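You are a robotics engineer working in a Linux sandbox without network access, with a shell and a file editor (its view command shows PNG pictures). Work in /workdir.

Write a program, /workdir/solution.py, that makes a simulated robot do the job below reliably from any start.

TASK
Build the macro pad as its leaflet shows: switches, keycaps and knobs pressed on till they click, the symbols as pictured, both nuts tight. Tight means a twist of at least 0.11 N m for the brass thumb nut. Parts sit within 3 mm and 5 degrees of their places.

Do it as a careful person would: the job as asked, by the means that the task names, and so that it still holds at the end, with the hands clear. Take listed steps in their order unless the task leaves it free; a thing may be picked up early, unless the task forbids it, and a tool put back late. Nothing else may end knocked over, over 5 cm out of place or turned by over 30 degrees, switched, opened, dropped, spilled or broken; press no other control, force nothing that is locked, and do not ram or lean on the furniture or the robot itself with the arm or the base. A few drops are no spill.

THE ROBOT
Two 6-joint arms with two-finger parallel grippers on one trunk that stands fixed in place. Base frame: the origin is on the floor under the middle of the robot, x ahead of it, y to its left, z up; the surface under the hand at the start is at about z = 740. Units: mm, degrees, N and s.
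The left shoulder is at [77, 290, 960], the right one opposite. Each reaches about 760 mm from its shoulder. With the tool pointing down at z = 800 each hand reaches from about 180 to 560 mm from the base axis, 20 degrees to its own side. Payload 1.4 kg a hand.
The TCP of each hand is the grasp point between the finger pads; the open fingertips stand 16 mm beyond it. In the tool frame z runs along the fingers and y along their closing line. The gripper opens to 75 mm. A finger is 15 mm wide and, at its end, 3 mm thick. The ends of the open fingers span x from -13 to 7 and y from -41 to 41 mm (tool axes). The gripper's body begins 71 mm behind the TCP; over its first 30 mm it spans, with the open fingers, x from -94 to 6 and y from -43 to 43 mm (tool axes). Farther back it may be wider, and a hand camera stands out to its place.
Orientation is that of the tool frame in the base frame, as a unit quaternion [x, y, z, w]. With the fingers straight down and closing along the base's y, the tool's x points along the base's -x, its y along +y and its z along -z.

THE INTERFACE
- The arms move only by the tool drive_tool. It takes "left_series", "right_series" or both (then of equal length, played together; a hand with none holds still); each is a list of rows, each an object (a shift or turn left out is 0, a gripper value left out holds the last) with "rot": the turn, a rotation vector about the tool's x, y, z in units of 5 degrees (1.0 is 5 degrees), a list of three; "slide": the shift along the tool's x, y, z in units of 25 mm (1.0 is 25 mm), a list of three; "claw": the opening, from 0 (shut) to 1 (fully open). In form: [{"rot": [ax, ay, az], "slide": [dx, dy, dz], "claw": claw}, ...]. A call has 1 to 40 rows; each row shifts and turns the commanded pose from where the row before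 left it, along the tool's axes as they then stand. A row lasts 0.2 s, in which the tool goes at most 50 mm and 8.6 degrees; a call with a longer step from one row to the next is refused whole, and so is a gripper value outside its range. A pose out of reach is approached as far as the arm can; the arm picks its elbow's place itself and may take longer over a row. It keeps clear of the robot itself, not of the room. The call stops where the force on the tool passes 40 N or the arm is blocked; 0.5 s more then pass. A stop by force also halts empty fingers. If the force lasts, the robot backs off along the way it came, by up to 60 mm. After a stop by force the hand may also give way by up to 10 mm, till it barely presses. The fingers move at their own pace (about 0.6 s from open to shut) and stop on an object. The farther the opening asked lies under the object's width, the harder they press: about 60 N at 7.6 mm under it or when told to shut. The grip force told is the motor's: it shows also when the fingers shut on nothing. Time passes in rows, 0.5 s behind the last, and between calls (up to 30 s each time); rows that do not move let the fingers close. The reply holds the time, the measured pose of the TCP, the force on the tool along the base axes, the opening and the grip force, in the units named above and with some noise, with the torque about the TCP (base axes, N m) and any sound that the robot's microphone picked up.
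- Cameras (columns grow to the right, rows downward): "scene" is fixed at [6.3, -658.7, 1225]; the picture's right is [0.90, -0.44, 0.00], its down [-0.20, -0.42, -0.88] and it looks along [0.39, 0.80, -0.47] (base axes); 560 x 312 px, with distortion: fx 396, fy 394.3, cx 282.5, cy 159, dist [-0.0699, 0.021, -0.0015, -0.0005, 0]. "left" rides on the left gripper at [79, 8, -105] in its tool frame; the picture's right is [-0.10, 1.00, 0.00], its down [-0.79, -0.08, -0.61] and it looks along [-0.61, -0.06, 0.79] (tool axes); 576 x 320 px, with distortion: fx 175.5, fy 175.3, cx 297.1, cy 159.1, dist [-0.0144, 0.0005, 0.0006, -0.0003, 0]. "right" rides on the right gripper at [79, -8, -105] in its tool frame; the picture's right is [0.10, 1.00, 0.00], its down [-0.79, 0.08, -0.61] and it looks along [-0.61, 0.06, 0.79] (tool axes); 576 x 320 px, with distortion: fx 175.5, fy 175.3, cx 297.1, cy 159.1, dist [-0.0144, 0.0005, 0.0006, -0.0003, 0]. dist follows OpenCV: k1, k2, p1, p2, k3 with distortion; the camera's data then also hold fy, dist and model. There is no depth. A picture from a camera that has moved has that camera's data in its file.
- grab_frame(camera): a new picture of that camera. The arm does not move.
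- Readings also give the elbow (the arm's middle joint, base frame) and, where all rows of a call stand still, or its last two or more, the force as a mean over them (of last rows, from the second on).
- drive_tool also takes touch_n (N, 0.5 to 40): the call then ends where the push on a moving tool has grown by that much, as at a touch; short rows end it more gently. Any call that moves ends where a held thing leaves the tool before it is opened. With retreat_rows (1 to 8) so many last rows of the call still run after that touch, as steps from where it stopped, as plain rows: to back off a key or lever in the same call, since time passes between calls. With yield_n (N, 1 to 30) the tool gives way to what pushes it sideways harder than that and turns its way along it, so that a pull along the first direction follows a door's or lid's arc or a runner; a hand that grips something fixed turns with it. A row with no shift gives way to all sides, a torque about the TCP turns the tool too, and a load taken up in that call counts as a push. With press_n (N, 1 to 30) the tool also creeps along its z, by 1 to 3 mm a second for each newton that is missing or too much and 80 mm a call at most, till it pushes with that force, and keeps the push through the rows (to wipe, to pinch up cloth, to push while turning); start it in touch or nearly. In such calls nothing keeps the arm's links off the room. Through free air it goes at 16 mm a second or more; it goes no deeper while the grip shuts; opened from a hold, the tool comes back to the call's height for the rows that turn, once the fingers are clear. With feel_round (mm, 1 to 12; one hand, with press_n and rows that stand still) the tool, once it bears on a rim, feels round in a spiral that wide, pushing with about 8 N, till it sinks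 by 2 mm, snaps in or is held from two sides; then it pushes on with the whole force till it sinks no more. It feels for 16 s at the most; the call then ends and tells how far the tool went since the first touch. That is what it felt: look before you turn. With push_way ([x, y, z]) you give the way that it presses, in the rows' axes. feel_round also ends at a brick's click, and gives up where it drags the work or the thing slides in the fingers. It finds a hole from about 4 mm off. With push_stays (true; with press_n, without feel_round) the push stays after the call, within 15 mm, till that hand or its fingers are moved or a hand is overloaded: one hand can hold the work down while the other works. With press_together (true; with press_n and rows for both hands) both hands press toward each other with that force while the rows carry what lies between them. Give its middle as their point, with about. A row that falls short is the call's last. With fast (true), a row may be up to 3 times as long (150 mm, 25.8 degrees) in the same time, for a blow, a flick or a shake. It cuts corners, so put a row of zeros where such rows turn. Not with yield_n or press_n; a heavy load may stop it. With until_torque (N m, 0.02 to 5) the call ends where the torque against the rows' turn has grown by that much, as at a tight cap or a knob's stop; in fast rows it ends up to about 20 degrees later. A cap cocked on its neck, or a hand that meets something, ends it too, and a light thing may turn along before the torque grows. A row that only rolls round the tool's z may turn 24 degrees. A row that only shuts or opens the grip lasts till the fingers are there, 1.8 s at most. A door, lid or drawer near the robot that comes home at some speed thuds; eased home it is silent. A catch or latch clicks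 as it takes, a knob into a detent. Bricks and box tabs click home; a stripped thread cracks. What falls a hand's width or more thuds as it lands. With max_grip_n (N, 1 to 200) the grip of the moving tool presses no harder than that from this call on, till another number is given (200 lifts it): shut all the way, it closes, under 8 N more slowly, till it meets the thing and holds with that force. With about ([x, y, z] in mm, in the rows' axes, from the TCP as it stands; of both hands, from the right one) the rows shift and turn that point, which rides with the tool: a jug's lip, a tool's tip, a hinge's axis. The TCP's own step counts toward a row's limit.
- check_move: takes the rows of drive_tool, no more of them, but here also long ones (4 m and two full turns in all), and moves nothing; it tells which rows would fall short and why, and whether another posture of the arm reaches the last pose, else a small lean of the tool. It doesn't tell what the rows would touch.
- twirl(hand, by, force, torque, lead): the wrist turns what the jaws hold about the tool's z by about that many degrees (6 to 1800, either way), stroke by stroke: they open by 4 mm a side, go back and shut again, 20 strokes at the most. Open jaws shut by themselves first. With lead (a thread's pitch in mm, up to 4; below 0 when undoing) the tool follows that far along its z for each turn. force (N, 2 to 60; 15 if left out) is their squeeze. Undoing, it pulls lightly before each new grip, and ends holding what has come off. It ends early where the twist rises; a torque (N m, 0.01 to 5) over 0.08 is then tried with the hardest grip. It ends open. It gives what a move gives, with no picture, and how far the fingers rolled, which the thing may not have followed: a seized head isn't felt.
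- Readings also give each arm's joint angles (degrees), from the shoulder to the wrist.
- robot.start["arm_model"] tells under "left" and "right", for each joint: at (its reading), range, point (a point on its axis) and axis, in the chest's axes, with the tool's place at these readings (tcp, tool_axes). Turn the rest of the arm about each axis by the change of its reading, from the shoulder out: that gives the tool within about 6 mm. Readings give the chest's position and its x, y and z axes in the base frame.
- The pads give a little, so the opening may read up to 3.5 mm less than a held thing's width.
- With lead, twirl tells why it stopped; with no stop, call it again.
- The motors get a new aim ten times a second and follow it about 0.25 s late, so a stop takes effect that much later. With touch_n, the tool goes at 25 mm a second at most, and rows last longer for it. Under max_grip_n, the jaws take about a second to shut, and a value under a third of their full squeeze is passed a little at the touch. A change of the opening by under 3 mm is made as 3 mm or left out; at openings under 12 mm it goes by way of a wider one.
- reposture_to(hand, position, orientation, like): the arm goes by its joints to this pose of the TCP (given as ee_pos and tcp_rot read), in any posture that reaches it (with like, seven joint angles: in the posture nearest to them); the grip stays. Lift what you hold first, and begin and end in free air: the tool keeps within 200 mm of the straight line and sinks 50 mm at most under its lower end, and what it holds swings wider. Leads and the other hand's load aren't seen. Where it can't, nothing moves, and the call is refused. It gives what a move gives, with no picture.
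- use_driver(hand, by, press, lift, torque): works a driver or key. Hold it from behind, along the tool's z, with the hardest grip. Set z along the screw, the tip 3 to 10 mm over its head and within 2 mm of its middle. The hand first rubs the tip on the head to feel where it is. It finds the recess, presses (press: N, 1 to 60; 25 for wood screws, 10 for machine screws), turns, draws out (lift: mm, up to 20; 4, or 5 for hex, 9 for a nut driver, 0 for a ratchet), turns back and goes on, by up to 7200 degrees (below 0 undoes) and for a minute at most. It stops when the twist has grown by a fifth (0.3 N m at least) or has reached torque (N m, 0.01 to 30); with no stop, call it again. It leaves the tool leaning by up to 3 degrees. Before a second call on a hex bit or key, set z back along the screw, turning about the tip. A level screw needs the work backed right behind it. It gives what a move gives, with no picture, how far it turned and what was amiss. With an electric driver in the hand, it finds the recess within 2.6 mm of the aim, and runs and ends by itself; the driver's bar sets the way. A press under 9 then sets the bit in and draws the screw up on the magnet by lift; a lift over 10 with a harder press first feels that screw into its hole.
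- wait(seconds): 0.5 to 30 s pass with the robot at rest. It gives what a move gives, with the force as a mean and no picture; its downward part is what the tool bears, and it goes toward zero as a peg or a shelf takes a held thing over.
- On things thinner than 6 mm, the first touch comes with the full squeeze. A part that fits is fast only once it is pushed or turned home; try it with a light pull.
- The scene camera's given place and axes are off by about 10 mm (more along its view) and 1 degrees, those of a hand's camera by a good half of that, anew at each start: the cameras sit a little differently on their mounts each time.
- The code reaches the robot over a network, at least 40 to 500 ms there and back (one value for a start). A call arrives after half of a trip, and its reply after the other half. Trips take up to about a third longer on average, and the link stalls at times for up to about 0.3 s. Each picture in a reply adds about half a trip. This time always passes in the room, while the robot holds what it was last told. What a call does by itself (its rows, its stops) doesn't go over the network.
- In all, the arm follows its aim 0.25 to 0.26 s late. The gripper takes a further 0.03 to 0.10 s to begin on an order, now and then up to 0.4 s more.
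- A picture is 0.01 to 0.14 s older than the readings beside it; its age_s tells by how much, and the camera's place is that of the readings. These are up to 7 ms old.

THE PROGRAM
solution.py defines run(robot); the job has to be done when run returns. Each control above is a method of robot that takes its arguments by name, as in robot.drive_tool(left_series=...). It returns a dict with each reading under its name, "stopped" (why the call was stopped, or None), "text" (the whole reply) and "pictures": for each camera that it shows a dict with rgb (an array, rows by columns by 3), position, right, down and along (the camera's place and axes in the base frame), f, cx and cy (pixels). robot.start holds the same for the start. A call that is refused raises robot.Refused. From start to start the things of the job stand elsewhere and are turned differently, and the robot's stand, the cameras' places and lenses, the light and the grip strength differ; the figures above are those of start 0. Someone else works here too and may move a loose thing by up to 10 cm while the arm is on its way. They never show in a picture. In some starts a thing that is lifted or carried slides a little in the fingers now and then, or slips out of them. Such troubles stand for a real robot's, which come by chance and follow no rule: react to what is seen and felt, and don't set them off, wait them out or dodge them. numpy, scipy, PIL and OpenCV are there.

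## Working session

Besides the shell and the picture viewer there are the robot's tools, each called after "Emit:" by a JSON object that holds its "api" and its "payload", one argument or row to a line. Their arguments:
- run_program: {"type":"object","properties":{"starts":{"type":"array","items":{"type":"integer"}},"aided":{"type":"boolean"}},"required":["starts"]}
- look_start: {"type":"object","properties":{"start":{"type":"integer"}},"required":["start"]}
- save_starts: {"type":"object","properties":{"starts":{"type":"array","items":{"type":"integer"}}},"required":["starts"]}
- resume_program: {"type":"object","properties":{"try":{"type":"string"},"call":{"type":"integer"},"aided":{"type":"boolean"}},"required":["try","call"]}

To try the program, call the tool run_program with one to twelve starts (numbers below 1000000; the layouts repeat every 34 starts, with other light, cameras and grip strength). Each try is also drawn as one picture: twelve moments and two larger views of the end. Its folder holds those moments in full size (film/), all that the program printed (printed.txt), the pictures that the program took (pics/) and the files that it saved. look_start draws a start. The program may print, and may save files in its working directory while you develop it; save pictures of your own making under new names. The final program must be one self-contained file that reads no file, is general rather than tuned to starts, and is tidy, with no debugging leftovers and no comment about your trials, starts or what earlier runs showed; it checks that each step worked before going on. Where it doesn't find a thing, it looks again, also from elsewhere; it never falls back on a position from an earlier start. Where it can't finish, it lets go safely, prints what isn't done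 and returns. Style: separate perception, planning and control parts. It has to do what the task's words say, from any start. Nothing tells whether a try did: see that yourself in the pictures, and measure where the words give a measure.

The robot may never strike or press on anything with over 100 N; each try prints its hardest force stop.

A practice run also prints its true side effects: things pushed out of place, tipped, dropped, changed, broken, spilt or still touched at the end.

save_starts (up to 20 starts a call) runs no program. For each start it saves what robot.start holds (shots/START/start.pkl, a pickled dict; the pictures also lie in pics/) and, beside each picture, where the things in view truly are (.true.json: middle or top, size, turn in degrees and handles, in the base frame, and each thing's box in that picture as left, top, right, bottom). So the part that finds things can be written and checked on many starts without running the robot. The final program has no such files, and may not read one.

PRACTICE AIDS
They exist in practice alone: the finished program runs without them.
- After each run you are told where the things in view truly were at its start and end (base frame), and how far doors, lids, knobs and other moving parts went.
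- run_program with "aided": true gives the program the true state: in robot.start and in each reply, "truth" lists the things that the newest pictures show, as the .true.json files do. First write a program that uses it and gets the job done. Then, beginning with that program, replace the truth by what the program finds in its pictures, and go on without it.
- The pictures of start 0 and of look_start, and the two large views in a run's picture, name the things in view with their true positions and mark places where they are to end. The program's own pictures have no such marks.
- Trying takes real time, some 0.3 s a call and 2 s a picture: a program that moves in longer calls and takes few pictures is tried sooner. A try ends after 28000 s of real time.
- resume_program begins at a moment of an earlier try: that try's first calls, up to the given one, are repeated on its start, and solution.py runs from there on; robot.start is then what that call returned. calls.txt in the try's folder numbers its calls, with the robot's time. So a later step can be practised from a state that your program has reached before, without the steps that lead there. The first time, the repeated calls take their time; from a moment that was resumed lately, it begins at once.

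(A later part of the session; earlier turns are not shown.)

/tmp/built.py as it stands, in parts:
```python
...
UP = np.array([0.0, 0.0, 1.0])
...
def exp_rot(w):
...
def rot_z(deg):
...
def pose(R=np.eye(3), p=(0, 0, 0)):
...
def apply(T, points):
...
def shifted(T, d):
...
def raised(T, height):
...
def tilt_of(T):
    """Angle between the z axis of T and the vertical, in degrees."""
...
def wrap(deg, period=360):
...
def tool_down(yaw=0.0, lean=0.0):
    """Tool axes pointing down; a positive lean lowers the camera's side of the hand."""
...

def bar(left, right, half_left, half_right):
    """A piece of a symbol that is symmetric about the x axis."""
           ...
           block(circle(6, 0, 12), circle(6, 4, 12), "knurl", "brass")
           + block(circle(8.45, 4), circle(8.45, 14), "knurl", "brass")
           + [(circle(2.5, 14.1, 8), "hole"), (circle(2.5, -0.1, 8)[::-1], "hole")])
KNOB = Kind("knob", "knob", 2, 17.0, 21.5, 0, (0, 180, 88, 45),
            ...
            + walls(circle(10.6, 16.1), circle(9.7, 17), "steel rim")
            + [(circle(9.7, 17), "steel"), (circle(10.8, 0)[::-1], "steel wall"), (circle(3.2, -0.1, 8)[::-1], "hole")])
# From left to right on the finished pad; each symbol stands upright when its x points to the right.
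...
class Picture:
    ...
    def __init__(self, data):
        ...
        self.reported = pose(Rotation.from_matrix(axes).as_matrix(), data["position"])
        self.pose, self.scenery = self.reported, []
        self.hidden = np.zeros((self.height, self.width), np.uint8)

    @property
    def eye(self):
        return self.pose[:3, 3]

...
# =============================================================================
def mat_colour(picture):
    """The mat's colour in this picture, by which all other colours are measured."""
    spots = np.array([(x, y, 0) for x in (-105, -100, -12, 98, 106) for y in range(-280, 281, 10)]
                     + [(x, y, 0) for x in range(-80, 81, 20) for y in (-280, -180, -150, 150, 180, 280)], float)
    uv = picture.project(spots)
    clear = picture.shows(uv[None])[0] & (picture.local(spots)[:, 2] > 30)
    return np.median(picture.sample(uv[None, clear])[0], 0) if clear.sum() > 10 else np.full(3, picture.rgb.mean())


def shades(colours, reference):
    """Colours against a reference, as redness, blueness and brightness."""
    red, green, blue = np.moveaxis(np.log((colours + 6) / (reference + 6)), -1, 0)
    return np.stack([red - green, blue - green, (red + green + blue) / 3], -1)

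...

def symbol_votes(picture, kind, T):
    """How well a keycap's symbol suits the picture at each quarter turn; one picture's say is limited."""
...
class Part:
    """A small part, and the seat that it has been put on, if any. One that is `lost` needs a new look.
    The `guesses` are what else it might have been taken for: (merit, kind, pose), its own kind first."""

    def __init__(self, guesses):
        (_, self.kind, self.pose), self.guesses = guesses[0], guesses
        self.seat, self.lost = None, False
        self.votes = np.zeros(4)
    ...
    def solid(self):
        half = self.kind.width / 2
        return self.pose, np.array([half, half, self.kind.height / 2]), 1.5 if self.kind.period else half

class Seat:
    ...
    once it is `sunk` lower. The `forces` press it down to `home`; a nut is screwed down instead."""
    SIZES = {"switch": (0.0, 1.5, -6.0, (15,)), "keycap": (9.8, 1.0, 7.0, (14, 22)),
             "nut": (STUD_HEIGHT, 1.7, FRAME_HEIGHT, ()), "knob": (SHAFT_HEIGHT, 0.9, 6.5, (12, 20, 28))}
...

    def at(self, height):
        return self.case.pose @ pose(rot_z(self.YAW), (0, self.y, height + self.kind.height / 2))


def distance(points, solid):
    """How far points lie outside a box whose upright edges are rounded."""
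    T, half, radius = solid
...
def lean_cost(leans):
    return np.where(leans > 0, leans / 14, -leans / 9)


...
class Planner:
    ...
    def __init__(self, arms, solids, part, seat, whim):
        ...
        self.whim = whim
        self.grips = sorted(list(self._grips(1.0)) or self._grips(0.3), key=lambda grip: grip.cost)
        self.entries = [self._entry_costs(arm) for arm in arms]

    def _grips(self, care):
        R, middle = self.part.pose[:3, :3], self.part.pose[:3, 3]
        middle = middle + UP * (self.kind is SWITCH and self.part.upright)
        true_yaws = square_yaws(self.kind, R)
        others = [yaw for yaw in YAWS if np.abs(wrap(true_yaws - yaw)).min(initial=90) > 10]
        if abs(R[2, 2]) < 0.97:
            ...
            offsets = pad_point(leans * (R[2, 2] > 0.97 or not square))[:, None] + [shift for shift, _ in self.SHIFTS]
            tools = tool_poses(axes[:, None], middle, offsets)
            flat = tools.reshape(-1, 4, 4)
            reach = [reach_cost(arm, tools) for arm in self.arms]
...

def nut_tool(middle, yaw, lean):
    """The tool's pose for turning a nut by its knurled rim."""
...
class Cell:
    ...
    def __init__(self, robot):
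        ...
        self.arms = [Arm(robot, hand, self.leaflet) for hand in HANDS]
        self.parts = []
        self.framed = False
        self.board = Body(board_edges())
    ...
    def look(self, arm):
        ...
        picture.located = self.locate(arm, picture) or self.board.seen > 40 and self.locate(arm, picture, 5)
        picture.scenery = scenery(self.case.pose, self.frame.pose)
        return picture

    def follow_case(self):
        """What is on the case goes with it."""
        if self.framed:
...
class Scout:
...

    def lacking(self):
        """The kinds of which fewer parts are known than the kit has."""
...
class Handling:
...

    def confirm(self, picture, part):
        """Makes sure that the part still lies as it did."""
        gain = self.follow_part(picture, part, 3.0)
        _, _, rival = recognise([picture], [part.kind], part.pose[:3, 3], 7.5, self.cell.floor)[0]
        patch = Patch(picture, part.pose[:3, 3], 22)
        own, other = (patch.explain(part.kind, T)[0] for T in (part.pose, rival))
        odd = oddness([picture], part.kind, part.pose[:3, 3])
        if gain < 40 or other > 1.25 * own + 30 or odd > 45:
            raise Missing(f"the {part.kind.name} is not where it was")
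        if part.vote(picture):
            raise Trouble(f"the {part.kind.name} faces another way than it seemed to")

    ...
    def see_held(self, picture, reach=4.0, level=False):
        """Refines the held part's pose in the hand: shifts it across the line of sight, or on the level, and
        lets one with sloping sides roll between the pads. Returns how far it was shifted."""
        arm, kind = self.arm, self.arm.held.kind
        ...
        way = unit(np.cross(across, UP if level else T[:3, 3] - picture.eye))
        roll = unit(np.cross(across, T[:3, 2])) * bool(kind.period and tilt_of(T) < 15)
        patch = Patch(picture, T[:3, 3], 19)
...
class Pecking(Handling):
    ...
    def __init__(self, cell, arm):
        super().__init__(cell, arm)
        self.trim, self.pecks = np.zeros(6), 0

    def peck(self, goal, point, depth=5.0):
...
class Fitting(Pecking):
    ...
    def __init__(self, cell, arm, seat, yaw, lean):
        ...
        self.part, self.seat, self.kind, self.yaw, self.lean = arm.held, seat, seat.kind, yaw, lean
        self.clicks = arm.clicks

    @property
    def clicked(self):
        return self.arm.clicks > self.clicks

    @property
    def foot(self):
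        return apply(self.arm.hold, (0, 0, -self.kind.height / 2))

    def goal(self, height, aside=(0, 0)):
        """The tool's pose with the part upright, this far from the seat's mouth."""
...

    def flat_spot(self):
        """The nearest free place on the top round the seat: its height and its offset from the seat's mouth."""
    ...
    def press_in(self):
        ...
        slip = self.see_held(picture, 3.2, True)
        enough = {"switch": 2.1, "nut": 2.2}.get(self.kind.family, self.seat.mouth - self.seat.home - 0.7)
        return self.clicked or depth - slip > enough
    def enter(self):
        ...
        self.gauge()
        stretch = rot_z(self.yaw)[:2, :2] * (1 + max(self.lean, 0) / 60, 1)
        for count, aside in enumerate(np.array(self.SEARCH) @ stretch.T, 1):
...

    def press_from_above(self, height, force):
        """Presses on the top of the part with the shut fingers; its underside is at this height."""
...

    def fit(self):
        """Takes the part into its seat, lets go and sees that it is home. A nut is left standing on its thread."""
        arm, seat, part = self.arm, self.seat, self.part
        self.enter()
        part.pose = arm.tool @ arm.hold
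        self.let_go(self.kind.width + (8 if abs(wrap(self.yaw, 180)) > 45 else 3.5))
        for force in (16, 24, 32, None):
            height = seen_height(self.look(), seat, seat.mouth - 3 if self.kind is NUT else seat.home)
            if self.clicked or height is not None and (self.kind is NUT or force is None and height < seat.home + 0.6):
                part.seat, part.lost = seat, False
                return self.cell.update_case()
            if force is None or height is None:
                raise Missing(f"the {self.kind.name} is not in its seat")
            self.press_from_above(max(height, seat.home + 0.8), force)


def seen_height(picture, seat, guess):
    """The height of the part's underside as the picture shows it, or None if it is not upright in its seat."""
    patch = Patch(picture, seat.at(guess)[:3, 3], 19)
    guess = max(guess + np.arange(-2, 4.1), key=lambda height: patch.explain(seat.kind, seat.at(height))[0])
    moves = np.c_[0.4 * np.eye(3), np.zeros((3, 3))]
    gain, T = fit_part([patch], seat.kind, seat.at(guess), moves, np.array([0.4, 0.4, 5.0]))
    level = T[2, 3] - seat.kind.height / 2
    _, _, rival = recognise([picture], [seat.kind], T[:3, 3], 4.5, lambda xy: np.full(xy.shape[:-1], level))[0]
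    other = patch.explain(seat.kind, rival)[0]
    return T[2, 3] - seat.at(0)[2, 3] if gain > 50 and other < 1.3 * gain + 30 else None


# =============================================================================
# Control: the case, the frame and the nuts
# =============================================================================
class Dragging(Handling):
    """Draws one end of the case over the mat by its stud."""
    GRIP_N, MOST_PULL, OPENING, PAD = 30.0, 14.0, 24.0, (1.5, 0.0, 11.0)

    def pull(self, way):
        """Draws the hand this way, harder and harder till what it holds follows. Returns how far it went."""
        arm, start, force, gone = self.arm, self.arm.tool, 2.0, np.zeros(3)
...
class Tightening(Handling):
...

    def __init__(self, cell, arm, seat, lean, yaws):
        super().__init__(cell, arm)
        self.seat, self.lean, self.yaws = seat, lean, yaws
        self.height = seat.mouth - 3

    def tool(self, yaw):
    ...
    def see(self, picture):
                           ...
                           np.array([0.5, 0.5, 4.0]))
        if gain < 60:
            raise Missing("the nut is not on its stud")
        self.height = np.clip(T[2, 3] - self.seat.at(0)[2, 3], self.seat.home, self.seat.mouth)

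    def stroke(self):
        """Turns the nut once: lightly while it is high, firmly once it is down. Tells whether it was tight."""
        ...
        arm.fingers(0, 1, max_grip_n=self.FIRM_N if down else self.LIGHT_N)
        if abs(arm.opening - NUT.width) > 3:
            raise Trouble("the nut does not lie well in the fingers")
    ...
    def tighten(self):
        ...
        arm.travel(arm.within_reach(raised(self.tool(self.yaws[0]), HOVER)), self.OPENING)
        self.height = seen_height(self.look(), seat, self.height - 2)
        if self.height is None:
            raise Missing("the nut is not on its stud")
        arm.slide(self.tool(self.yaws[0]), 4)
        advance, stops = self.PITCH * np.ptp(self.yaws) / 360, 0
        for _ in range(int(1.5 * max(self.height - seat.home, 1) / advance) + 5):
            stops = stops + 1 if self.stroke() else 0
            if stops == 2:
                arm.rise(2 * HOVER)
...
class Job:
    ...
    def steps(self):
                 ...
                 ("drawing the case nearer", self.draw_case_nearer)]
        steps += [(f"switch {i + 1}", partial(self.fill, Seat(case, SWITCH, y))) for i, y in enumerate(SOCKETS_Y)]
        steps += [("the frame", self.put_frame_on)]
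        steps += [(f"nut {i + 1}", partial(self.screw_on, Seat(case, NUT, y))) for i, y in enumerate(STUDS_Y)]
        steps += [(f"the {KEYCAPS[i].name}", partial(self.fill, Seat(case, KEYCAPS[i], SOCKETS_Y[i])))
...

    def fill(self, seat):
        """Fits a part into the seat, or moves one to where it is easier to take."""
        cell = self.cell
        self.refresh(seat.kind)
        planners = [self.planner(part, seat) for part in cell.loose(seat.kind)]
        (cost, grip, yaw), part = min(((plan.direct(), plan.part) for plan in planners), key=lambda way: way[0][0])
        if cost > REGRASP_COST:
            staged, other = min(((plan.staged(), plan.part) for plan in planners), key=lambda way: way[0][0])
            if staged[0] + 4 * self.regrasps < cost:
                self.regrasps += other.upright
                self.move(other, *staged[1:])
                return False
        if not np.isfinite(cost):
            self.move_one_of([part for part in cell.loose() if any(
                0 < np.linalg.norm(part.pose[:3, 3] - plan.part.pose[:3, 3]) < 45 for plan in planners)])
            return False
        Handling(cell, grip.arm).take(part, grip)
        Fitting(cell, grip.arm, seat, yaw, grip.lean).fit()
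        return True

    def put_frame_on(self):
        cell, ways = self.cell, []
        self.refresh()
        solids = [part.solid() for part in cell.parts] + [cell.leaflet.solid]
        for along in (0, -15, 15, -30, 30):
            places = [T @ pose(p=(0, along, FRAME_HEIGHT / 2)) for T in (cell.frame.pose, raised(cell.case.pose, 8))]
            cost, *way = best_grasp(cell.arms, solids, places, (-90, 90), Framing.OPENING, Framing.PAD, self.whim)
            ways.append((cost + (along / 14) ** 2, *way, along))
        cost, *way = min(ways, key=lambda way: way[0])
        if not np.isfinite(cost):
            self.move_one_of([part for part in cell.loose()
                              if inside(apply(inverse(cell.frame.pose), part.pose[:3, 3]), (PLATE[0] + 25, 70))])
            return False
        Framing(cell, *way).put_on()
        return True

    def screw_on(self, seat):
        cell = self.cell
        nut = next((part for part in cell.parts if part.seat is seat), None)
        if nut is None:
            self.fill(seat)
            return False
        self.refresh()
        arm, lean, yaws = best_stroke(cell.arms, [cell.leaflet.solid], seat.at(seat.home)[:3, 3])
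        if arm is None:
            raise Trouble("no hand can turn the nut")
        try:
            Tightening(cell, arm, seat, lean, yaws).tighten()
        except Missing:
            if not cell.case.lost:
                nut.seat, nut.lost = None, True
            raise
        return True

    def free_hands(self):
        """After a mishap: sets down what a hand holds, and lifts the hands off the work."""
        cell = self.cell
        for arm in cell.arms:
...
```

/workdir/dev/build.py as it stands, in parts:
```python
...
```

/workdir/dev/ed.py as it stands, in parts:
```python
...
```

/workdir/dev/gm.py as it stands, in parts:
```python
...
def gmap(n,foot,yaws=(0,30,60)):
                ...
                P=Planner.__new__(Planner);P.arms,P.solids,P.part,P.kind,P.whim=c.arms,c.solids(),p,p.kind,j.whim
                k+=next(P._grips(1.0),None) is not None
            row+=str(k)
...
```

```bash
cd /workdir/dev; cp -r ../src /tmp/src041; cat > e2.py <<'EOF'
from ed import *
# shiny tops in sectors
sub('b','''def bar(left,''','''def sectors(ring, stuff, count=4):
    """A round, shiny top in pieces, as it is seldom lit evenly."""
    closed, step = np.vstack([ring, ring[:1]]), len(ring) // count
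    return [(np.vstack([ring.mean(0), closed[i:i + step + 1]]), stuff) for i in range(0, len(ring), step)]


def bar(left,''')
sub('b','''           + block(circle(8.45, 4), circle(8.45, 14), "knurl", "brass")
''','''           + block(circle(8.45, 4), circle(8.45, 14), "knurl", "brass")[:-1] + sectors(circle(8.45, 14), "brass")
''')
sub('b','''            + [(circle(9.7, 17), "steel"), (circle(10.8, 0)[::-1], "steel wall"), (circle(3.2, -0.1, 8)[::-1], "hole")])''',
'''            + sectors(circle(9.7, 17), "steel")
            + [(circle(10.8, 0)[::-1], "steel wall"), (circle(3.2, -0.1, 8)[::-1], "hole")])''')
# mat colour
between('d','def mat_colour(picture):','def shades(','''def mat_colour(picture):
    """The mat's colour in this picture, by which all other colours are measured; the usual one if it shows none."""
    if picture.light is None:
        spots = np.array([(x, y, 0) for x in (-105, -100, -12, 98, 106) for y in range(-280, 281, 10)]
                         + [(x, y, 0) for x in range(-80, 81, 20) for y in (-280, -180, -150, 150, 180, 280)], float)
        uv = picture.project(spots)
        clear = picture.shows(uv[None])[0] & (picture.local(spots)[:, 2] > 30)
        clear &= ~behind(picture.eye, spots + 0.5 * UP, picture.scenery)
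        picture.light = np.median(picture.sample(uv[None, clear])[0], 0) if clear.sum() > 10 else picture.usual_light
    return picture.light


''')
sub('c','''        self.pose, self.scenery = self.reported, []
''','''        self.pose, self.scenery = self.reported, []
        self.light, self.usual_light = None, np.full(3, self.rgb.mean())
''')
sub('i','''        picture.scenery = scenery(self.case.pose, self.frame.pose)
        return picture
''','''        picture.scenery = scenery(self.case.pose, self.frame.pose)
        picture.usual_light = self.lights.get(arm.hand, picture.usual_light)
        self.lights[arm.hand] = mat_colour(picture)
        return picture
''')
sub('i','''        self.parts = []
''','''        self.parts, self.lights = [], {}
''')
# planning
sub('g','''    """A small part, and the seat that it has been put on, if any. One that is `lost` needs a new look.
    The `guesses` are what else it might have been taken for: (merit, kind, pose), its own kind first."""
''','''    """A small part, the seat that it has been put in, if any, and whether it is `fast` there. One that is `lost`
    needs a new look. The `guesses` are what it might be: (merit, kind, pose), its own kind first."""
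''')
sub('g','self.seat, self.lost = None, False','self.seat, self.fast, self.lost, self.presses = None, False, False, 0')
sub('g','''        half = self.kind.width / 2
''','''        half = 6.5 if self.kind is SWITCH and self.seat else self.kind.width / 2
''')
sub('g','''"switch": (0.0, 1.5, -6.0, (15,))''','''"switch": (0.0, 1.1, -6.0, (15,))''')
sub('g','''    def at(self, height):
        return self.case.pose @ pose(rot_z(self.YAW), (0, self.y, height + self.kind.height / 2))
''','''    def at(self, height):
        return self.case.pose @ pose(rot_z(self.YAW), (0, self.y, height + self.kind.height / 2))

    def bears(self, part):
        return part.upright and np.linalg.norm((part.pose[:3, 3] - self.at(0)[:3, 3])[:2]) < 3.5
''')
sub('g','''    return np.where(leans > 0, leans / 14, -leans / 9)
''','''    """The more the hand leans, the flatter the camera looks at the work."""
    return np.where(leans > 0, leans / 14 + (np.maximum(leans - 28, 0) / 8) ** 2, -leans / 9)
''')
sub('g','''sorted(list(self._grips(1.0)) or self._grips(0.3), key=lambda grip: grip.cost)''','''list(self._grips(1.0, YAWS)) or list(self._grips(0.3, np.arange(-180, 180, 5.0)))''')
sub('g','def _grips(self, care):','def _grips(self, care, yaws):')
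sub('g','''        middle = middle + UP * (self.kind is SWITCH and self.part.upright)
''','')
sub('g','others = [yaw for yaw in YAWS if','others = [yaw for yaw in yaws if')
sub('g','''            tools = tool_poses(axes[:, None], middle, offsets)
''','''            shallow = np.where(leans, 2.0, 1.2) * (self.kind is SWITCH and self.part.upright)
            tools = tool_poses(axes[:, None], middle + np.outer(shallow, UP)[:, None], offsets)
''')
sub('g','''def nut_tool(middle''','''def fingertip(lean):
    """The lowest point of the shut fingers."""
    return np.array([1.5 + 5.5 * np.sign(lean), 0, FINGER_TIP])


def nut_tool(middle''')
# skills
between('k','    def confirm(self','        odd = oddness','''    def confirm(self, picture, part):
        """Makes sure that the part still lies as it did."""
        _, _, rival = recognise([picture], [part.kind], part.pose[:3, 3], 7.5, self.cell.floor)[0]
        tries = []
        for start in (part.pose, shifted(part.pose, (rival[:3, 3] - part.pose[:3, 3]) * (1, 1, 0))):
            part.pose = start
            tries.append((self.follow_part(picture, part, 3.0), part.pose))
        gain, part.pose = tries[int(tries[1][0] > 1.25 * tries[0][0] + 30)]
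        patch = Patch(picture, part.pose[:3, 3], 22)
        own, other = (patch.explain(part.kind, T)[0] for T in (part.pose, rival))
''')
sub('k','''        lets one with sloping sides roll between the pads.''','''        lets a keycap, with its sloping sides, roll between the pads.''')
sub('k','bool(kind.period and tilt_of(T) < 15)','(kind.family == "keycap" and tilt_of(T) < 15)')
sub('k','''        self.trim, self.pecks = np.zeros(6), 0
''','''        self.trim, self.pecks, self.clicks = np.zeros(6), 0, arm.clicks

    @property
    def clicked(self):
        return self.arm.clicks > self.clicks
''')
sub('k','''        self.clicks = arm.clicks

    @property
    def clicked(self):
        return self.arm.clicks > self.clicks

    @property
    def foot''','''
    @property
    def foot''')
between('k','''    def goal(self, height, aside=(0, 0)):''','    def flat_spot','''    def axes(self):
        """The tool's axes that hold the part upright, or as nearly so as the arm reaches."""
        arm, R = self.arm, self.cell.case.pose[:3, :3] @ tool_down(self.yaw, self.lean)
        trials = np.array([exp_rot(share * np.cross(R @ arm.hold[:3, 2], UP)) @ R for share in (1, 0.7, 0.4, 0)])
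        margins = arm.margin(tool_poses(trials, self.seat.at(self.seat.mouth + 6)[:3, 3], arm.hold[:3, 3]))
        return trials[np.minimum(margins, 8).argmax()]

    def goal(self, height, aside=(0, 0)):
        """The tool's pose with the part this far from the seat's mouth."""
        middle = self.seat.at(self.seat.mouth + height)[:3, 3] + self.cell.case.pose[:3, :2] @ aside
        return tool_poses(self.axes(), middle, self.arm.hold[:3, 3])

''')
sub('k','{"switch": 2.1, "nut": 2.2}','{"switch": 1.6, "nut": 2.2}')
sub('k','(1 + max(self.lean, 0) / 60, 1)','(1 + max(self.lean, 0) / 40, 1)')
between('k','    def press_from_above(',None,'''    def fit(self):
        """Takes the part into its seat and lets go. A nut is left standing on its thread."""
        self.enter()
        self.part.seat, self.part.lost, self.part.presses = self.seat, False, 0
        self.cell.update_case()
        self.let_go(self.kind.width + (8 if abs(wrap(self.yaw, 180)) > 45 else 3.5))
        self.part.fast = self.clicked and self.kind is not NUT


class Pressing(Pecking):
    """Presses a part home with the shut fingers."""
    FORCES = (16, 24, 32)

    def press(self, seat, height, yaw, lean):
        """The part's underside is at this height. Tells whether it has clicked."""
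        arm, case, tip = self.arm, self.cell.case, fingertip(lean)

        def goal(above=0.0):
            top = apply(case.pose, (0, seat.y, max(height, seat.home + 0.8) + seat.kind.height + above))
            return tool_poses(tool_down(yaw, lean), top, tip)

        arm.travel(arm.within_reach(goal(HOVER)))
        arm.fingers(0, 1, max_grip_n=15)
        arm.slide(goal(9), 4)
        self.align(lambda: goal(8), 1.5, 2.5, tip, 1)
        for force in self.FORCES:
            for _ in range(6):
                _, miss = self.peck(goal, tip, 3.0)
                log("top", force, miss)
                if np.linalg.norm(miss[:2]) < 1.6:
                    self.push(force, tip)
                    break
            if self.clicked:
                break
        arm.rise(HOVER)
        return self.clicked
''')
sub('d','''def symbol_votes(''','''def seen_height(pictures, seat):
    """The height of a part's underside as the pictures show it, or None if it is not upright in its seat."""
    kind = seat.kind
    patches = [Patch(picture, seat.at((seat.home + seat.mouth) / 2)[:3, 3], 21) for picture in pictures]

    def explained(T):
        return np.mean([patch.explain(kind, T)[0] for patch in patches])

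    T = max((seat.at(height) for height in np.arange(seat.home, seat.mouth + 0.5)), key=explained)
    T = fit_part(patches, kind, T, np.c_[0.4 * np.eye(3), np.zeros((3, 3))], np.array([0.7, 0.7, 5.0]))[1]
    level = T[2, 3] - kind.height / 2
    _, _, rival = recognise(pictures, [kind], T[:3, 3], 4.5, lambda xy: np.full(xy.shape[:-1], level))[0]
    astray = tilt_of(rival) > 15 or np.linalg.norm((rival[:3, 3] - T[:3, 3])[:2]) > 3
    log("   height", explained(T), explained(rival), T[:3, 3] - seat.at(0)[:3, 3], rival, pictures)
    if explained(T) > 50 and not (astray and explained(rival) > 1.3 * explained(T) + 30):
        return T[2, 3] - seat.at(0)[2, 3]
    return None


def symbol_votes(''')
sub('j','''    def lacking(self):''','''    def height_in(self, seat):
        """How high a part stands in its seat, or None if no picture from any side shows it there."""
        views = []
        while len(views) < 3 and (picture := self.view(seat.at(seat.home)[:3, 3], self.CLOSE, views)):
            views.append(picture)
            if self.cell.case.lost:
                raise Missing("the case is not where it was")
            if (height := seen_height(views, seat)) is not None:
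                return height
        return None

    def lacking(self):''')
# tightening
sub('l','''    def __init__(self, cell, arm, seat, lean, yaws):
        super().__init__(cell, arm)
        self.seat, self.lean, self.yaws = seat, lean, yaws
        self.height = seat.mouth - 3
''','''    def __init__(self, cell, arm, seat, height, lean, yaws):
        super().__init__(cell, arm)
        self.seat, self.height, self.lean, self.yaws = seat, height, lean, yaws
''')
sub('l','''        if gain < 60:
            raise Missing("the nut is not on its stud")
        self.height = np.clip(T[2, 3] - self.seat.at(0)[2, 3], self.seat.home, self.seat.mouth)
''','''        if gain > 60:
            self.height = np.clip(T[2, 3] - self.seat.at(0)[2, 3], self.seat.home, self.seat.mouth)
''')
between('l','    def stroke(self):','        if abs(arm.opening - NUT','''    def stroke(self, due):
        """Turns the nut once: firmly if it is seen to be down or is due to be, else lightly. Tells if it was tight."""
        arm = self.arm
        self.cell.doubt_case(1.5)
        self.align(lambda: self.tool(self.yaws[0]), 1.5, 1.2, rounds=1, see=self.see)
        down = self.height < self.seat.home + (2.5 if due else 1.2)
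        arm.fingers(0, 1, max_grip_n=self.FIRM_N if down else self.LIGHT_N)
''')
between('l','        self.height = seen_height(self.look()','        arm.slide(self.tool(self.yaws[0]), 4)','''        self.align(lambda: raised(self.tool(self.yaws[0]), HOVER), 2.0, 4.0, rounds=1)
''')
sub('l','''        advance, stops = self.PITCH * np.ptp(self.yaws) / 360, 0
        for _ in range(int(1.5 * max(self.height - seat.home, 1) / advance) + 5):
            stops = stops + 1 if self.stroke() else 0
''','''        needed, stops = (self.height - seat.home) / (self.PITCH * np.ptp(self.yaws) / 360), 0
        for count in range(int(1.5 * needed) + 8):
            stops = stops + 1 if self.stroke(stops or count >= needed) else 0
''')
# job
sub('m','partial(self.screw_on, Seat','partial(self.fill, Seat')
sub('m','''    def fill(self, seat):
        """Fits a part into the seat, or moves one to where it is easier to take."""
        cell = self.cell
        self.refresh(seat.kind)
''','''    def fill(self, seat):
        """Brings a part into the seat, or makes fast the one that is in it."""
        cell = self.cell
        self.refresh()
        found = [part for part in cell.loose(seat.kind) if seat.bears(part) and (seat.kind is NUT or self.failures < 3)]
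        for part in found[:1]:
            part.seat = seat
            cell.update_case()
        parts = [part for part in cell.parts if part.seat is seat]
        if parts:
            self.make_fast(parts[0])
        else:
            self.bring(seat)
        return any(part.fast for part in cell.parts if part.seat is seat)

    def bring(self, seat):
        """Fits a part into the seat, or moves one to where it is easier to take."""
        cell = self.cell
        self.refresh(seat.kind)
''')
sub('m','''                self.move(other, *staged[1:])
                return False
''','''                self.move(other, *staged[1:])
                return
''')
sub('m','''for plan in planners)])
            return False
''','''for plan in planners)])
            return
''')
sub('m','''        Fitting(cell, grip.arm, seat, yaw, grip.lean).fit()
        return True
''','''        Fitting(cell, grip.arm, seat, yaw, grip.lean).fit()

    def make_fast(self, part):
        seat, height = part.seat, self.scout.height_in(part.seat)
        log("seen", height)
        if height is None:
            part.seat, part.lost = None, True
            self.cell.update_case()
            raise Missing(f"the {part.kind.name} is not in its seat")
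        if part.kind is NUT:
            self.tighten(seat, height)
            part.fast = True
        elif part.presses and height < seat.home + 0.7:
            part.fast = True
        elif part.presses > 2:
            part.seat, part.lost = None, True
            self.cell.update_case()
            raise Trouble(f"the {part.kind.name} does not go home")
        else:
            part.presses += 1
            part.fast = self.press_home(seat, height)

    def press_home(self, seat, height):
        cell = self.cell
        top = pose(p=seat.at(height + seat.kind.height / 2)[:3, 3])
        solids = [cell.leaflet.solid] + [part.solid() for part in cell.parts if part.seat is not seat]
        cost, arm, yaw, lean = best_grasp(cell.arms, solids, [top], YAWS, 0, fingertip(0), self.whim)
        log("plan press", cost, arm.hand, yaw, lean)
        if not np.isfinite(cost):
            raise Trouble(f"no hand can press the {seat.kind.name}")
        return Pressing(cell, arm).press(seat, height, yaw, lean)

    def tighten(self, seat, height):
        cell = self.cell
        arm, lean, yaws = best_stroke(cell.arms, [cell.leaflet.solid], seat.at(seat.home)[:3, 3])
        if arm is None:
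            raise Trouble("no hand can turn the nut")
        log("plan stroke", arm.hand, lean, yaws[0], yaws[-1])
        Tightening(cell, arm, seat, height, lean, yaws).tighten()
''')
between('m','    def screw_on(self','    def free_hands','')
EOF
python e2.py; sed -i 's/P._grips(1.0)/P._grips(1.0,YAWS)/' gm.py; sed -i 's/p.n=m\[.n.\];p.located/p.light=None;p.usual_light=np.full(3,p.rgb.mean());p.n=m["n"];p.located/' rp.py; python build.py /tmp/built.py; grep -n "mat_colour" ../src/*.py | cut -c1-150; ls id*.py rec*.py; head -30 rec3.py
```

```text
2944 lines
../src/d_parts.py:6:def mat_colour(picture):
../src/d_parts.py:27:    seen = np.vstack([shades(p.sample(p.project(core)[None])[0], mat_colour(p)) for p in pictures])
../src/d_parts.py:54:        self.light = mat_colour(picture).astype(np.float32)
../src/f_survey.py:112:        return np.clip(shades(colours, mat_colour(picture))[:, 0], 0.3, 0.6) - 0.35
../src/f_survey.py:125:        return np.clip(-shades(colours, mat_colour(picture))[:, 2], 0.1, 0.5) - 0.2
../src/i_cell.py:108:        self.lights[arm.hand] = mat_colour(picture)
id.py
id2.py
id3.py
id4.py
rec.py
rec2.py
rec3.py
from data import *
def one(S):
    X=load(S);T={};out=[];rng=np.random.default_rng(S)
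    for d in X['D']:
        for t in d['truth']:
            if any(k in t['name'] for k in sys.argv[1].split(',')): T.setdefault((t['name'],*np.round(t['p']/30)),t)
    for t in T.values():
        V=views_of(X,t,maxd=180,own=True)[:3]
        if len(V)<2: continue
        k=kind_of(t);R=recognise(V,KINDS,t['p'][:2]+rng.normal(0,2.5,2));own=[r for r in R if r[1] is k];oth=[r for r in R if r[1] is not k]
        m,_,P=own[0] if own else (0,0,np.eye(4));o=oth[0] if oth else (0,SWITCH)
        g=[round(Patch(p,P[:3,3],19).explain(k,P)[0]) for p in V]
        bad=o[0]>.55*m or abs(tilt_of(P)-t['tilt'])>15 or np.linalg.norm(P[:3,3]-t['p'])>2.5 or np.median(g)<200
        out.append(f"{S} {k.name} t{t['tilt']}>{tilt_of(P):.0f} d{np.linalg.norm(P[:3,3]-t['p']):.1f} {m:.0f} {g} vs {o[1].name} {o[0]:.0f}" if bad else None)
    return out
if __name__=='__main__':
    from multiprocessing import Pool
    R=sum(Pool(2).map(one,STARTS),[]);print(len(R));print('\n'.join(r for r in R if r))
```

```bash
cd /workdir; ls; wc -l src/*.py; ls dev; ls runs | tail -20; cat dev/stub.py
```

```text
__pycache__
dev
mont.py
pics
runs
shots
solution.py
src
start0
tr.py
up.py
v
   193 src/a_geometry.py
   171 src/b_models.py
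   358 src/c_tracking.py
   284 src/d_parts.py
    95 src/e_estimation.py
   154 src/f_survey.py
   392 src/g_planning.py
   266 src/h_arm.py
   129 src/i_cell.py
   202 src/j_scout.py
   289 src/k_skills.py
   193 src/l_large.py
   250 src/m_job.py
  2976 total
007_start0.pkl
007_start0_q.pkl
007_start3.pkl
__pycache__
bd.py
build.py
bv.py
cal.py
cams.pkl
cams2.pkl
clut.py
cm.py
data.py
dbg.py
det.py
dry.py
dry2.py
e2.py
ed.py
ex.py
ex2.py
ex3.py
exp0.py
f1.pkl
f1.py
f2.py
f3.py
f4.py
far.py
far2.py
gm.py
hb.py
hb2.py
hb3.py
hs.py
hs2.py
id.py
id2.py
id3.py
id4.py
ins.py
kin0.py
kn.py
kn2.py
lf.py
lib.py
m1.py
m2.py
m3.py
mv.py
mv2.py
nu.py
nu2.py
off.py
old_geometry.py
parts0.py
pb.py
pb2.py
pk.py
pk2.py
plan.py
plot.py
pr.sh
q.py
r1.py
reach.py
rec.py
rec2.py
rec3.py
roam.py
rp.py
s1.py
s2.pkl
s2.py
st.py
stub.py
sy.py
t1.py
t2.py
t3.py
tl.py
top.py
vis0.py
036_start0
036_start15
036_start19
036_start22
036_start29
036_start4
037_start15
037_start19
038_start15
038_start19
039_start15
040_start15
041_start1
041_start10
041_start18
041_start19
041_start24
041_start3
041_start5
041_start7
import sys;sys.path.insert(0,'/workdir/dev')
from dbg import *
def run(robot): play(robot,None,limit=2400)
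```

```bash
cd /workdir; cat src/m_job.py
```

```text
# =============================================================================
# The job
# =============================================================================
class Job:
    """Goes through the leaflet's steps. A step is a method that tells whether it is done or has only come nearer."""
    EASY_X, FARTHEST_X, MOST_DRAG = 445.0, 655.0, 38.0

    def __init__(self, robot):
        self.robot, self.cell = robot, Cell(robot)
        self.random, self.failures = np.random.default_rng(0), 0
        self.scout = Scout(self.cell, self.whim)
        self.regrasps = 0

    def whim(self, shape=None):
        return self.random.uniform(0, min(2.0 * self.failures, 6), shape)

    def steps(self):
        case = self.cell.case
        steps = [("finding the board", self.get_bearings), ("finding the parts", self.take_stock),
                 ("drawing the case nearer", self.draw_case_nearer)]
        steps += [(f"switch {i + 1}", partial(self.fill, Seat(case, SWITCH, y))) for i, y in enumerate(SOCKETS_Y)]
        steps += [("the frame", self.put_frame_on)]
        steps += [(f"nut {i + 1}", partial(self.fill, Seat(case, NUT, y))) for i, y in enumerate(STUDS_Y)]
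        steps += [(f"the {KEYCAPS[i].name}", partial(self.fill, Seat(case, KEYCAPS[i], SOCKETS_Y[i])))
                  for i in (2, 1, 0, 4, 3)]
        return steps + [(f"knob {i + 1}", partial(self.fill, Seat(case, KNOB, y))) for i, y in enumerate(SHAFTS_Y)]

    def get_bearings(self):
        pictures = self.robot.start["pictures"]
        if self.failures:
            pictures = {name: self.robot.grab_frame(camera=name)["pictures"][name] for name in pictures}
        self.scout.get_bearings(pictures)
        return True

    def take_stock(self):
        self.scout.search()
        log("stock", self.cell.parts)
        return True

    def refresh(self, kind=None):
        """Looks again at whatever is in doubt, and for a loose part of this kind if none is known."""
        cell, scout = self.cell, self.scout
        for body in [cell.case] + [cell.frame] * (not cell.framed):
            if body.lost:
                scout.find_again(body)
        for part in cell.loose():
            if part.lost:
                cell.forget(part)
                scout.search(part.pose[:3, 3])
        if kind and not cell.loose(kind):
            cell.parts = [part for part in cell.parts if part.seat]
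            scout.search()
            if not cell.loose(kind):
                raise Trouble(f"no {kind.name} is to be found")

    def planner(self, part, seat=None):
        middles = {"nut": STUDS_Y[int(part.pose[1, 3] < 0)], "knob": SHAFTS_Y[0]}
        seat = seat or Seat(self.cell.case, part.kind, middles.get(part.kind.family, WINDOW_Y))
        return Planner(self.cell.arms, self.cell.solids(part), part, seat, self.whim)

    def move(self, part, grip, tool):
        log("plan move", part, grip, tool)
        handling = Handling(self.cell, grip.arm)
        handling.take(part, grip)
        handling.put_down(part, tool, grip.opening)
        part.lost |= not grip.square

    def move_one_of(self, parts):
        """Takes the handiest of these parts to a free spot."""
        ways = [(*self.planner(part).staged(), part) for part in parts]
        cost, grip, tool, part = min(ways, key=lambda way: way[0], default=(np.inf, None, None, None))
        if not np.isfinite(cost):
            raise Trouble("a part cannot be gripped where it lies")
        self.move(part, grip, tool)

    def draw_case_nearer(self):
        """A case at the limit of the arms' reach is drawn toward them, by its studs in turn. Parts that lie in
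        its way, or far beyond it, are fetched first."""
        cell = self.cell
        far = apply(inverse(cell.arms[0].model.base), (CASE_X, 0, 0))[0] - self.EASY_X
        if far < 12:
            return True
        self.refresh()
        x = CASE_X - min(far, self.MOST_DRAG)
        studs = apply(cell.case.pose, [(0, y, 0) for y in STUDS_Y])
        i = studs[:, 0].argmax()
        if studs[i, 0] < x + 8:
            return True
        in_the_way = [part for part in cell.loose() if inside(part.pose[:3, 3], PLATE + (0, 16), (x - 16, 0))]
        beyond = [part for part in cell.loose() if self.failures < 3 and abs(part.pose[1, 3]) < PLATE[1]
                  and part.pose[0, 3] - CASE_X + far > self.FARTHEST_X - self.EASY_X]
        if in_the_way or beyond:
            self.move_one_of(in_the_way + beyond)
            return False
        target = np.r_[x, studs[i, 1:]]
        places = [pose(p=place + (STUD_HEIGHT - 4) * UP) for place in (studs[i], target)]
        solids = [part.solid() for part in cell.parts] + [cell.leaflet.solid]
        cost, arm, yaw, lean = best_grasp(cell.arms, solids, places, YAWS, Dragging.OPENING, Dragging.PAD, self.whim)
        log("plan drag", i, target, cost, arm.hand, yaw, lean)
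        if np.isfinite(cost):
            Dragging(cell, arm).drag(STUDS_Y[i], target, yaw, lean)
        return not np.isfinite(cost)

    def fill(self, seat):
        """Brings a part into the seat, or makes fast the one that is in it."""
        cell = self.cell
        self.refresh()
        found = [part for part in cell.loose(seat.kind) if seat.bears(part) and (seat.kind is NUT or self.failures < 3)]
        for part in found[:1]:
            part.seat = seat
            cell.update_case()
        parts = [part for part in cell.parts if part.seat is seat]
        if parts:
            self.make_fast(parts[0])
        else:
            self.bring(seat)
        return any(part.fast for part in cell.parts if part.seat is seat)

    def bring(self, seat):
        """Fits a part into the seat, or moves one to where it is easier to take."""
        cell = self.cell
        self.refresh(seat.kind)
        planners = [self.planner(part, seat) for part in cell.loose(seat.kind)]
        (cost, grip, yaw), part = min(((plan.direct(), plan.part) for plan in planners), key=lambda way: way[0][0])
        if cost > REGRASP_COST:
            staged, other = min(((plan.staged(), plan.part) for plan in planners), key=lambda way: way[0][0])
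            if staged[0] + 4 * self.regrasps < cost:
                self.regrasps += other.upright
                self.move(other, *staged[1:])
                return
        if not np.isfinite(cost):
            self.move_one_of([part for part in cell.loose() if any(
                0 < np.linalg.norm(part.pose[:3, 3] - plan.part.pose[:3, 3]) < 45 for plan in planners)])
            return
        log("plan fit", part, grip, cost, yaw)
        Handling(cell, grip.arm).take(part, grip)
        Fitting(cell, grip.arm, seat, yaw, grip.lean).fit()

    def make_fast(self, part):
        seat, height = part.seat, self.scout.height_in(part.seat)
        log("seen", height)
        if height is None:
            part.seat, part.lost = None, True
            self.cell.update_case()
            raise Missing(f"the {part.kind.name} is not in its seat")
        if part.kind is NUT:
            self.tighten(seat, height)
            part.fast = True
        elif part.presses and height < seat.home + 0.7:
            part.fast = True
        elif part.presses > 2:
            part.seat, part.lost = None, True
            self.cell.update_case()
            raise Trouble(f"the {part.kind.name} does not go home")
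        else:
            part.presses += 1
            part.fast = self.press_home(seat, height)

    def press_home(self, seat, height):
        cell = self.cell
        top = pose(p=seat.at(height + seat.kind.height / 2)[:3, 3])
        solids = [cell.leaflet.solid] + [part.solid() for part in cell.parts if part.seat is not seat]
        cost, arm, yaw, lean = best_grasp(cell.arms, solids, [top], YAWS, 0, fingertip(0), self.whim)
        log("plan press", cost, arm.hand, yaw, lean)
        if not np.isfinite(cost):
            raise Trouble(f"no hand can press the {seat.kind.name}")
        return Pressing(cell, arm).press(seat, height, yaw, lean)

    def tighten(self, seat, height):
        cell = self.cell
        arm, lean, yaws = best_stroke(cell.arms, [cell.leaflet.solid], seat.at(seat.home)[:3, 3])
        if arm is None:
            raise Trouble("no hand can turn the nut")
        log("plan stroke", arm.hand, lean, yaws[0], yaws[-1])
        Tightening(cell, arm, seat, height, lean, yaws).tighten()

    def put_frame_on(self):
        cell, ways = self.cell, []
        self.refresh()
        solids = [part.solid() for part in cell.parts] + [cell.leaflet.solid]
        for along in (0, -15, 15, -30, 30):
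            places = [T @ pose(p=(0, along, FRAME_HEIGHT / 2)) for T in (cell.frame.pose, raised(cell.case.pose, 8))]
            cost, *way = best_grasp(cell.arms, solids, places, (-90, 90), Framing.OPENING, Framing.PAD, self.whim)
            ways.append((cost + (along / 14) ** 2, *way, along))
        cost, *way = min(ways, key=lambda way: way[0])
        log("plan frame", cost, way[0].hand, way[1:])
        if not np.isfinite(cost):
            self.move_one_of([part for part in cell.loose()
                              if inside(apply(inverse(cell.frame.pose), part.pose[:3, 3]), (PLATE[0] + 25, 70))])
            return False
        Framing(cell, *way).put_on()
        return True

    def free_hands(self):
        """After a mishap: sets down what a hand holds, and lifts the hands off the work."""
        cell = self.cell
        for arm in cell.arms:
            if arm.parked:
                continue
            if arm.held is None and arm.grip > 5:
                arm.fingers(arm.opening + 6, 2)
            arm.rise(HOVER)
            if arm.held is cell.frame:
                arm.travel(raised(cell.frame.pose, HOVER) @ inverse(arm.hold))
                arm.slide(raised(cell.frame.pose, 1) @ inverse(arm.hold), 3)
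                cell.frame.covariance = planar(3, 1.5)
                Handling(cell, arm).let_go(WIDEST)
            elif arm.held:
                tool = free_spot(arm, cell.solids(arm.held))
                arm.held.pose = tool @ arm.hold
                Handling(cell, arm).put_down(arm.held, tool, arm.opening + 4)

    def persist(self, step):
        """Repeats a step till it is done, with a limit on the failures. Tells whether it was done."""
        self.failures = self.regrasps = 0
        mishap = False
        for _ in range(24):
            try:
                if mishap:
                    self.free_hands()
                    mishap = False
                if step():
                    return True
            except (Trouble, self.robot.Refused) as trouble:
                print(f"trying again: {trouble}")
                log("TROUBLE", trouble)
                self.failures, mishap = self.failures + 1, True
                if self.failures > 7:
                    break
        return False

    def run(self):
        steps = self.steps()
        while steps and self.persist(steps[0][1]):
            log("DONE", steps[0][0])
            steps.pop(0)
        self.persist(self.withdraw)
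        print("not done: " + ", ".join(name for name, _ in steps) if steps else "the macro pad is built")

    def withdraw(self):
        self.free_hands()
        for arm in self.cell.arms:
            arm.park()
        return True


def run(robot):
    Job(robot).run()
```

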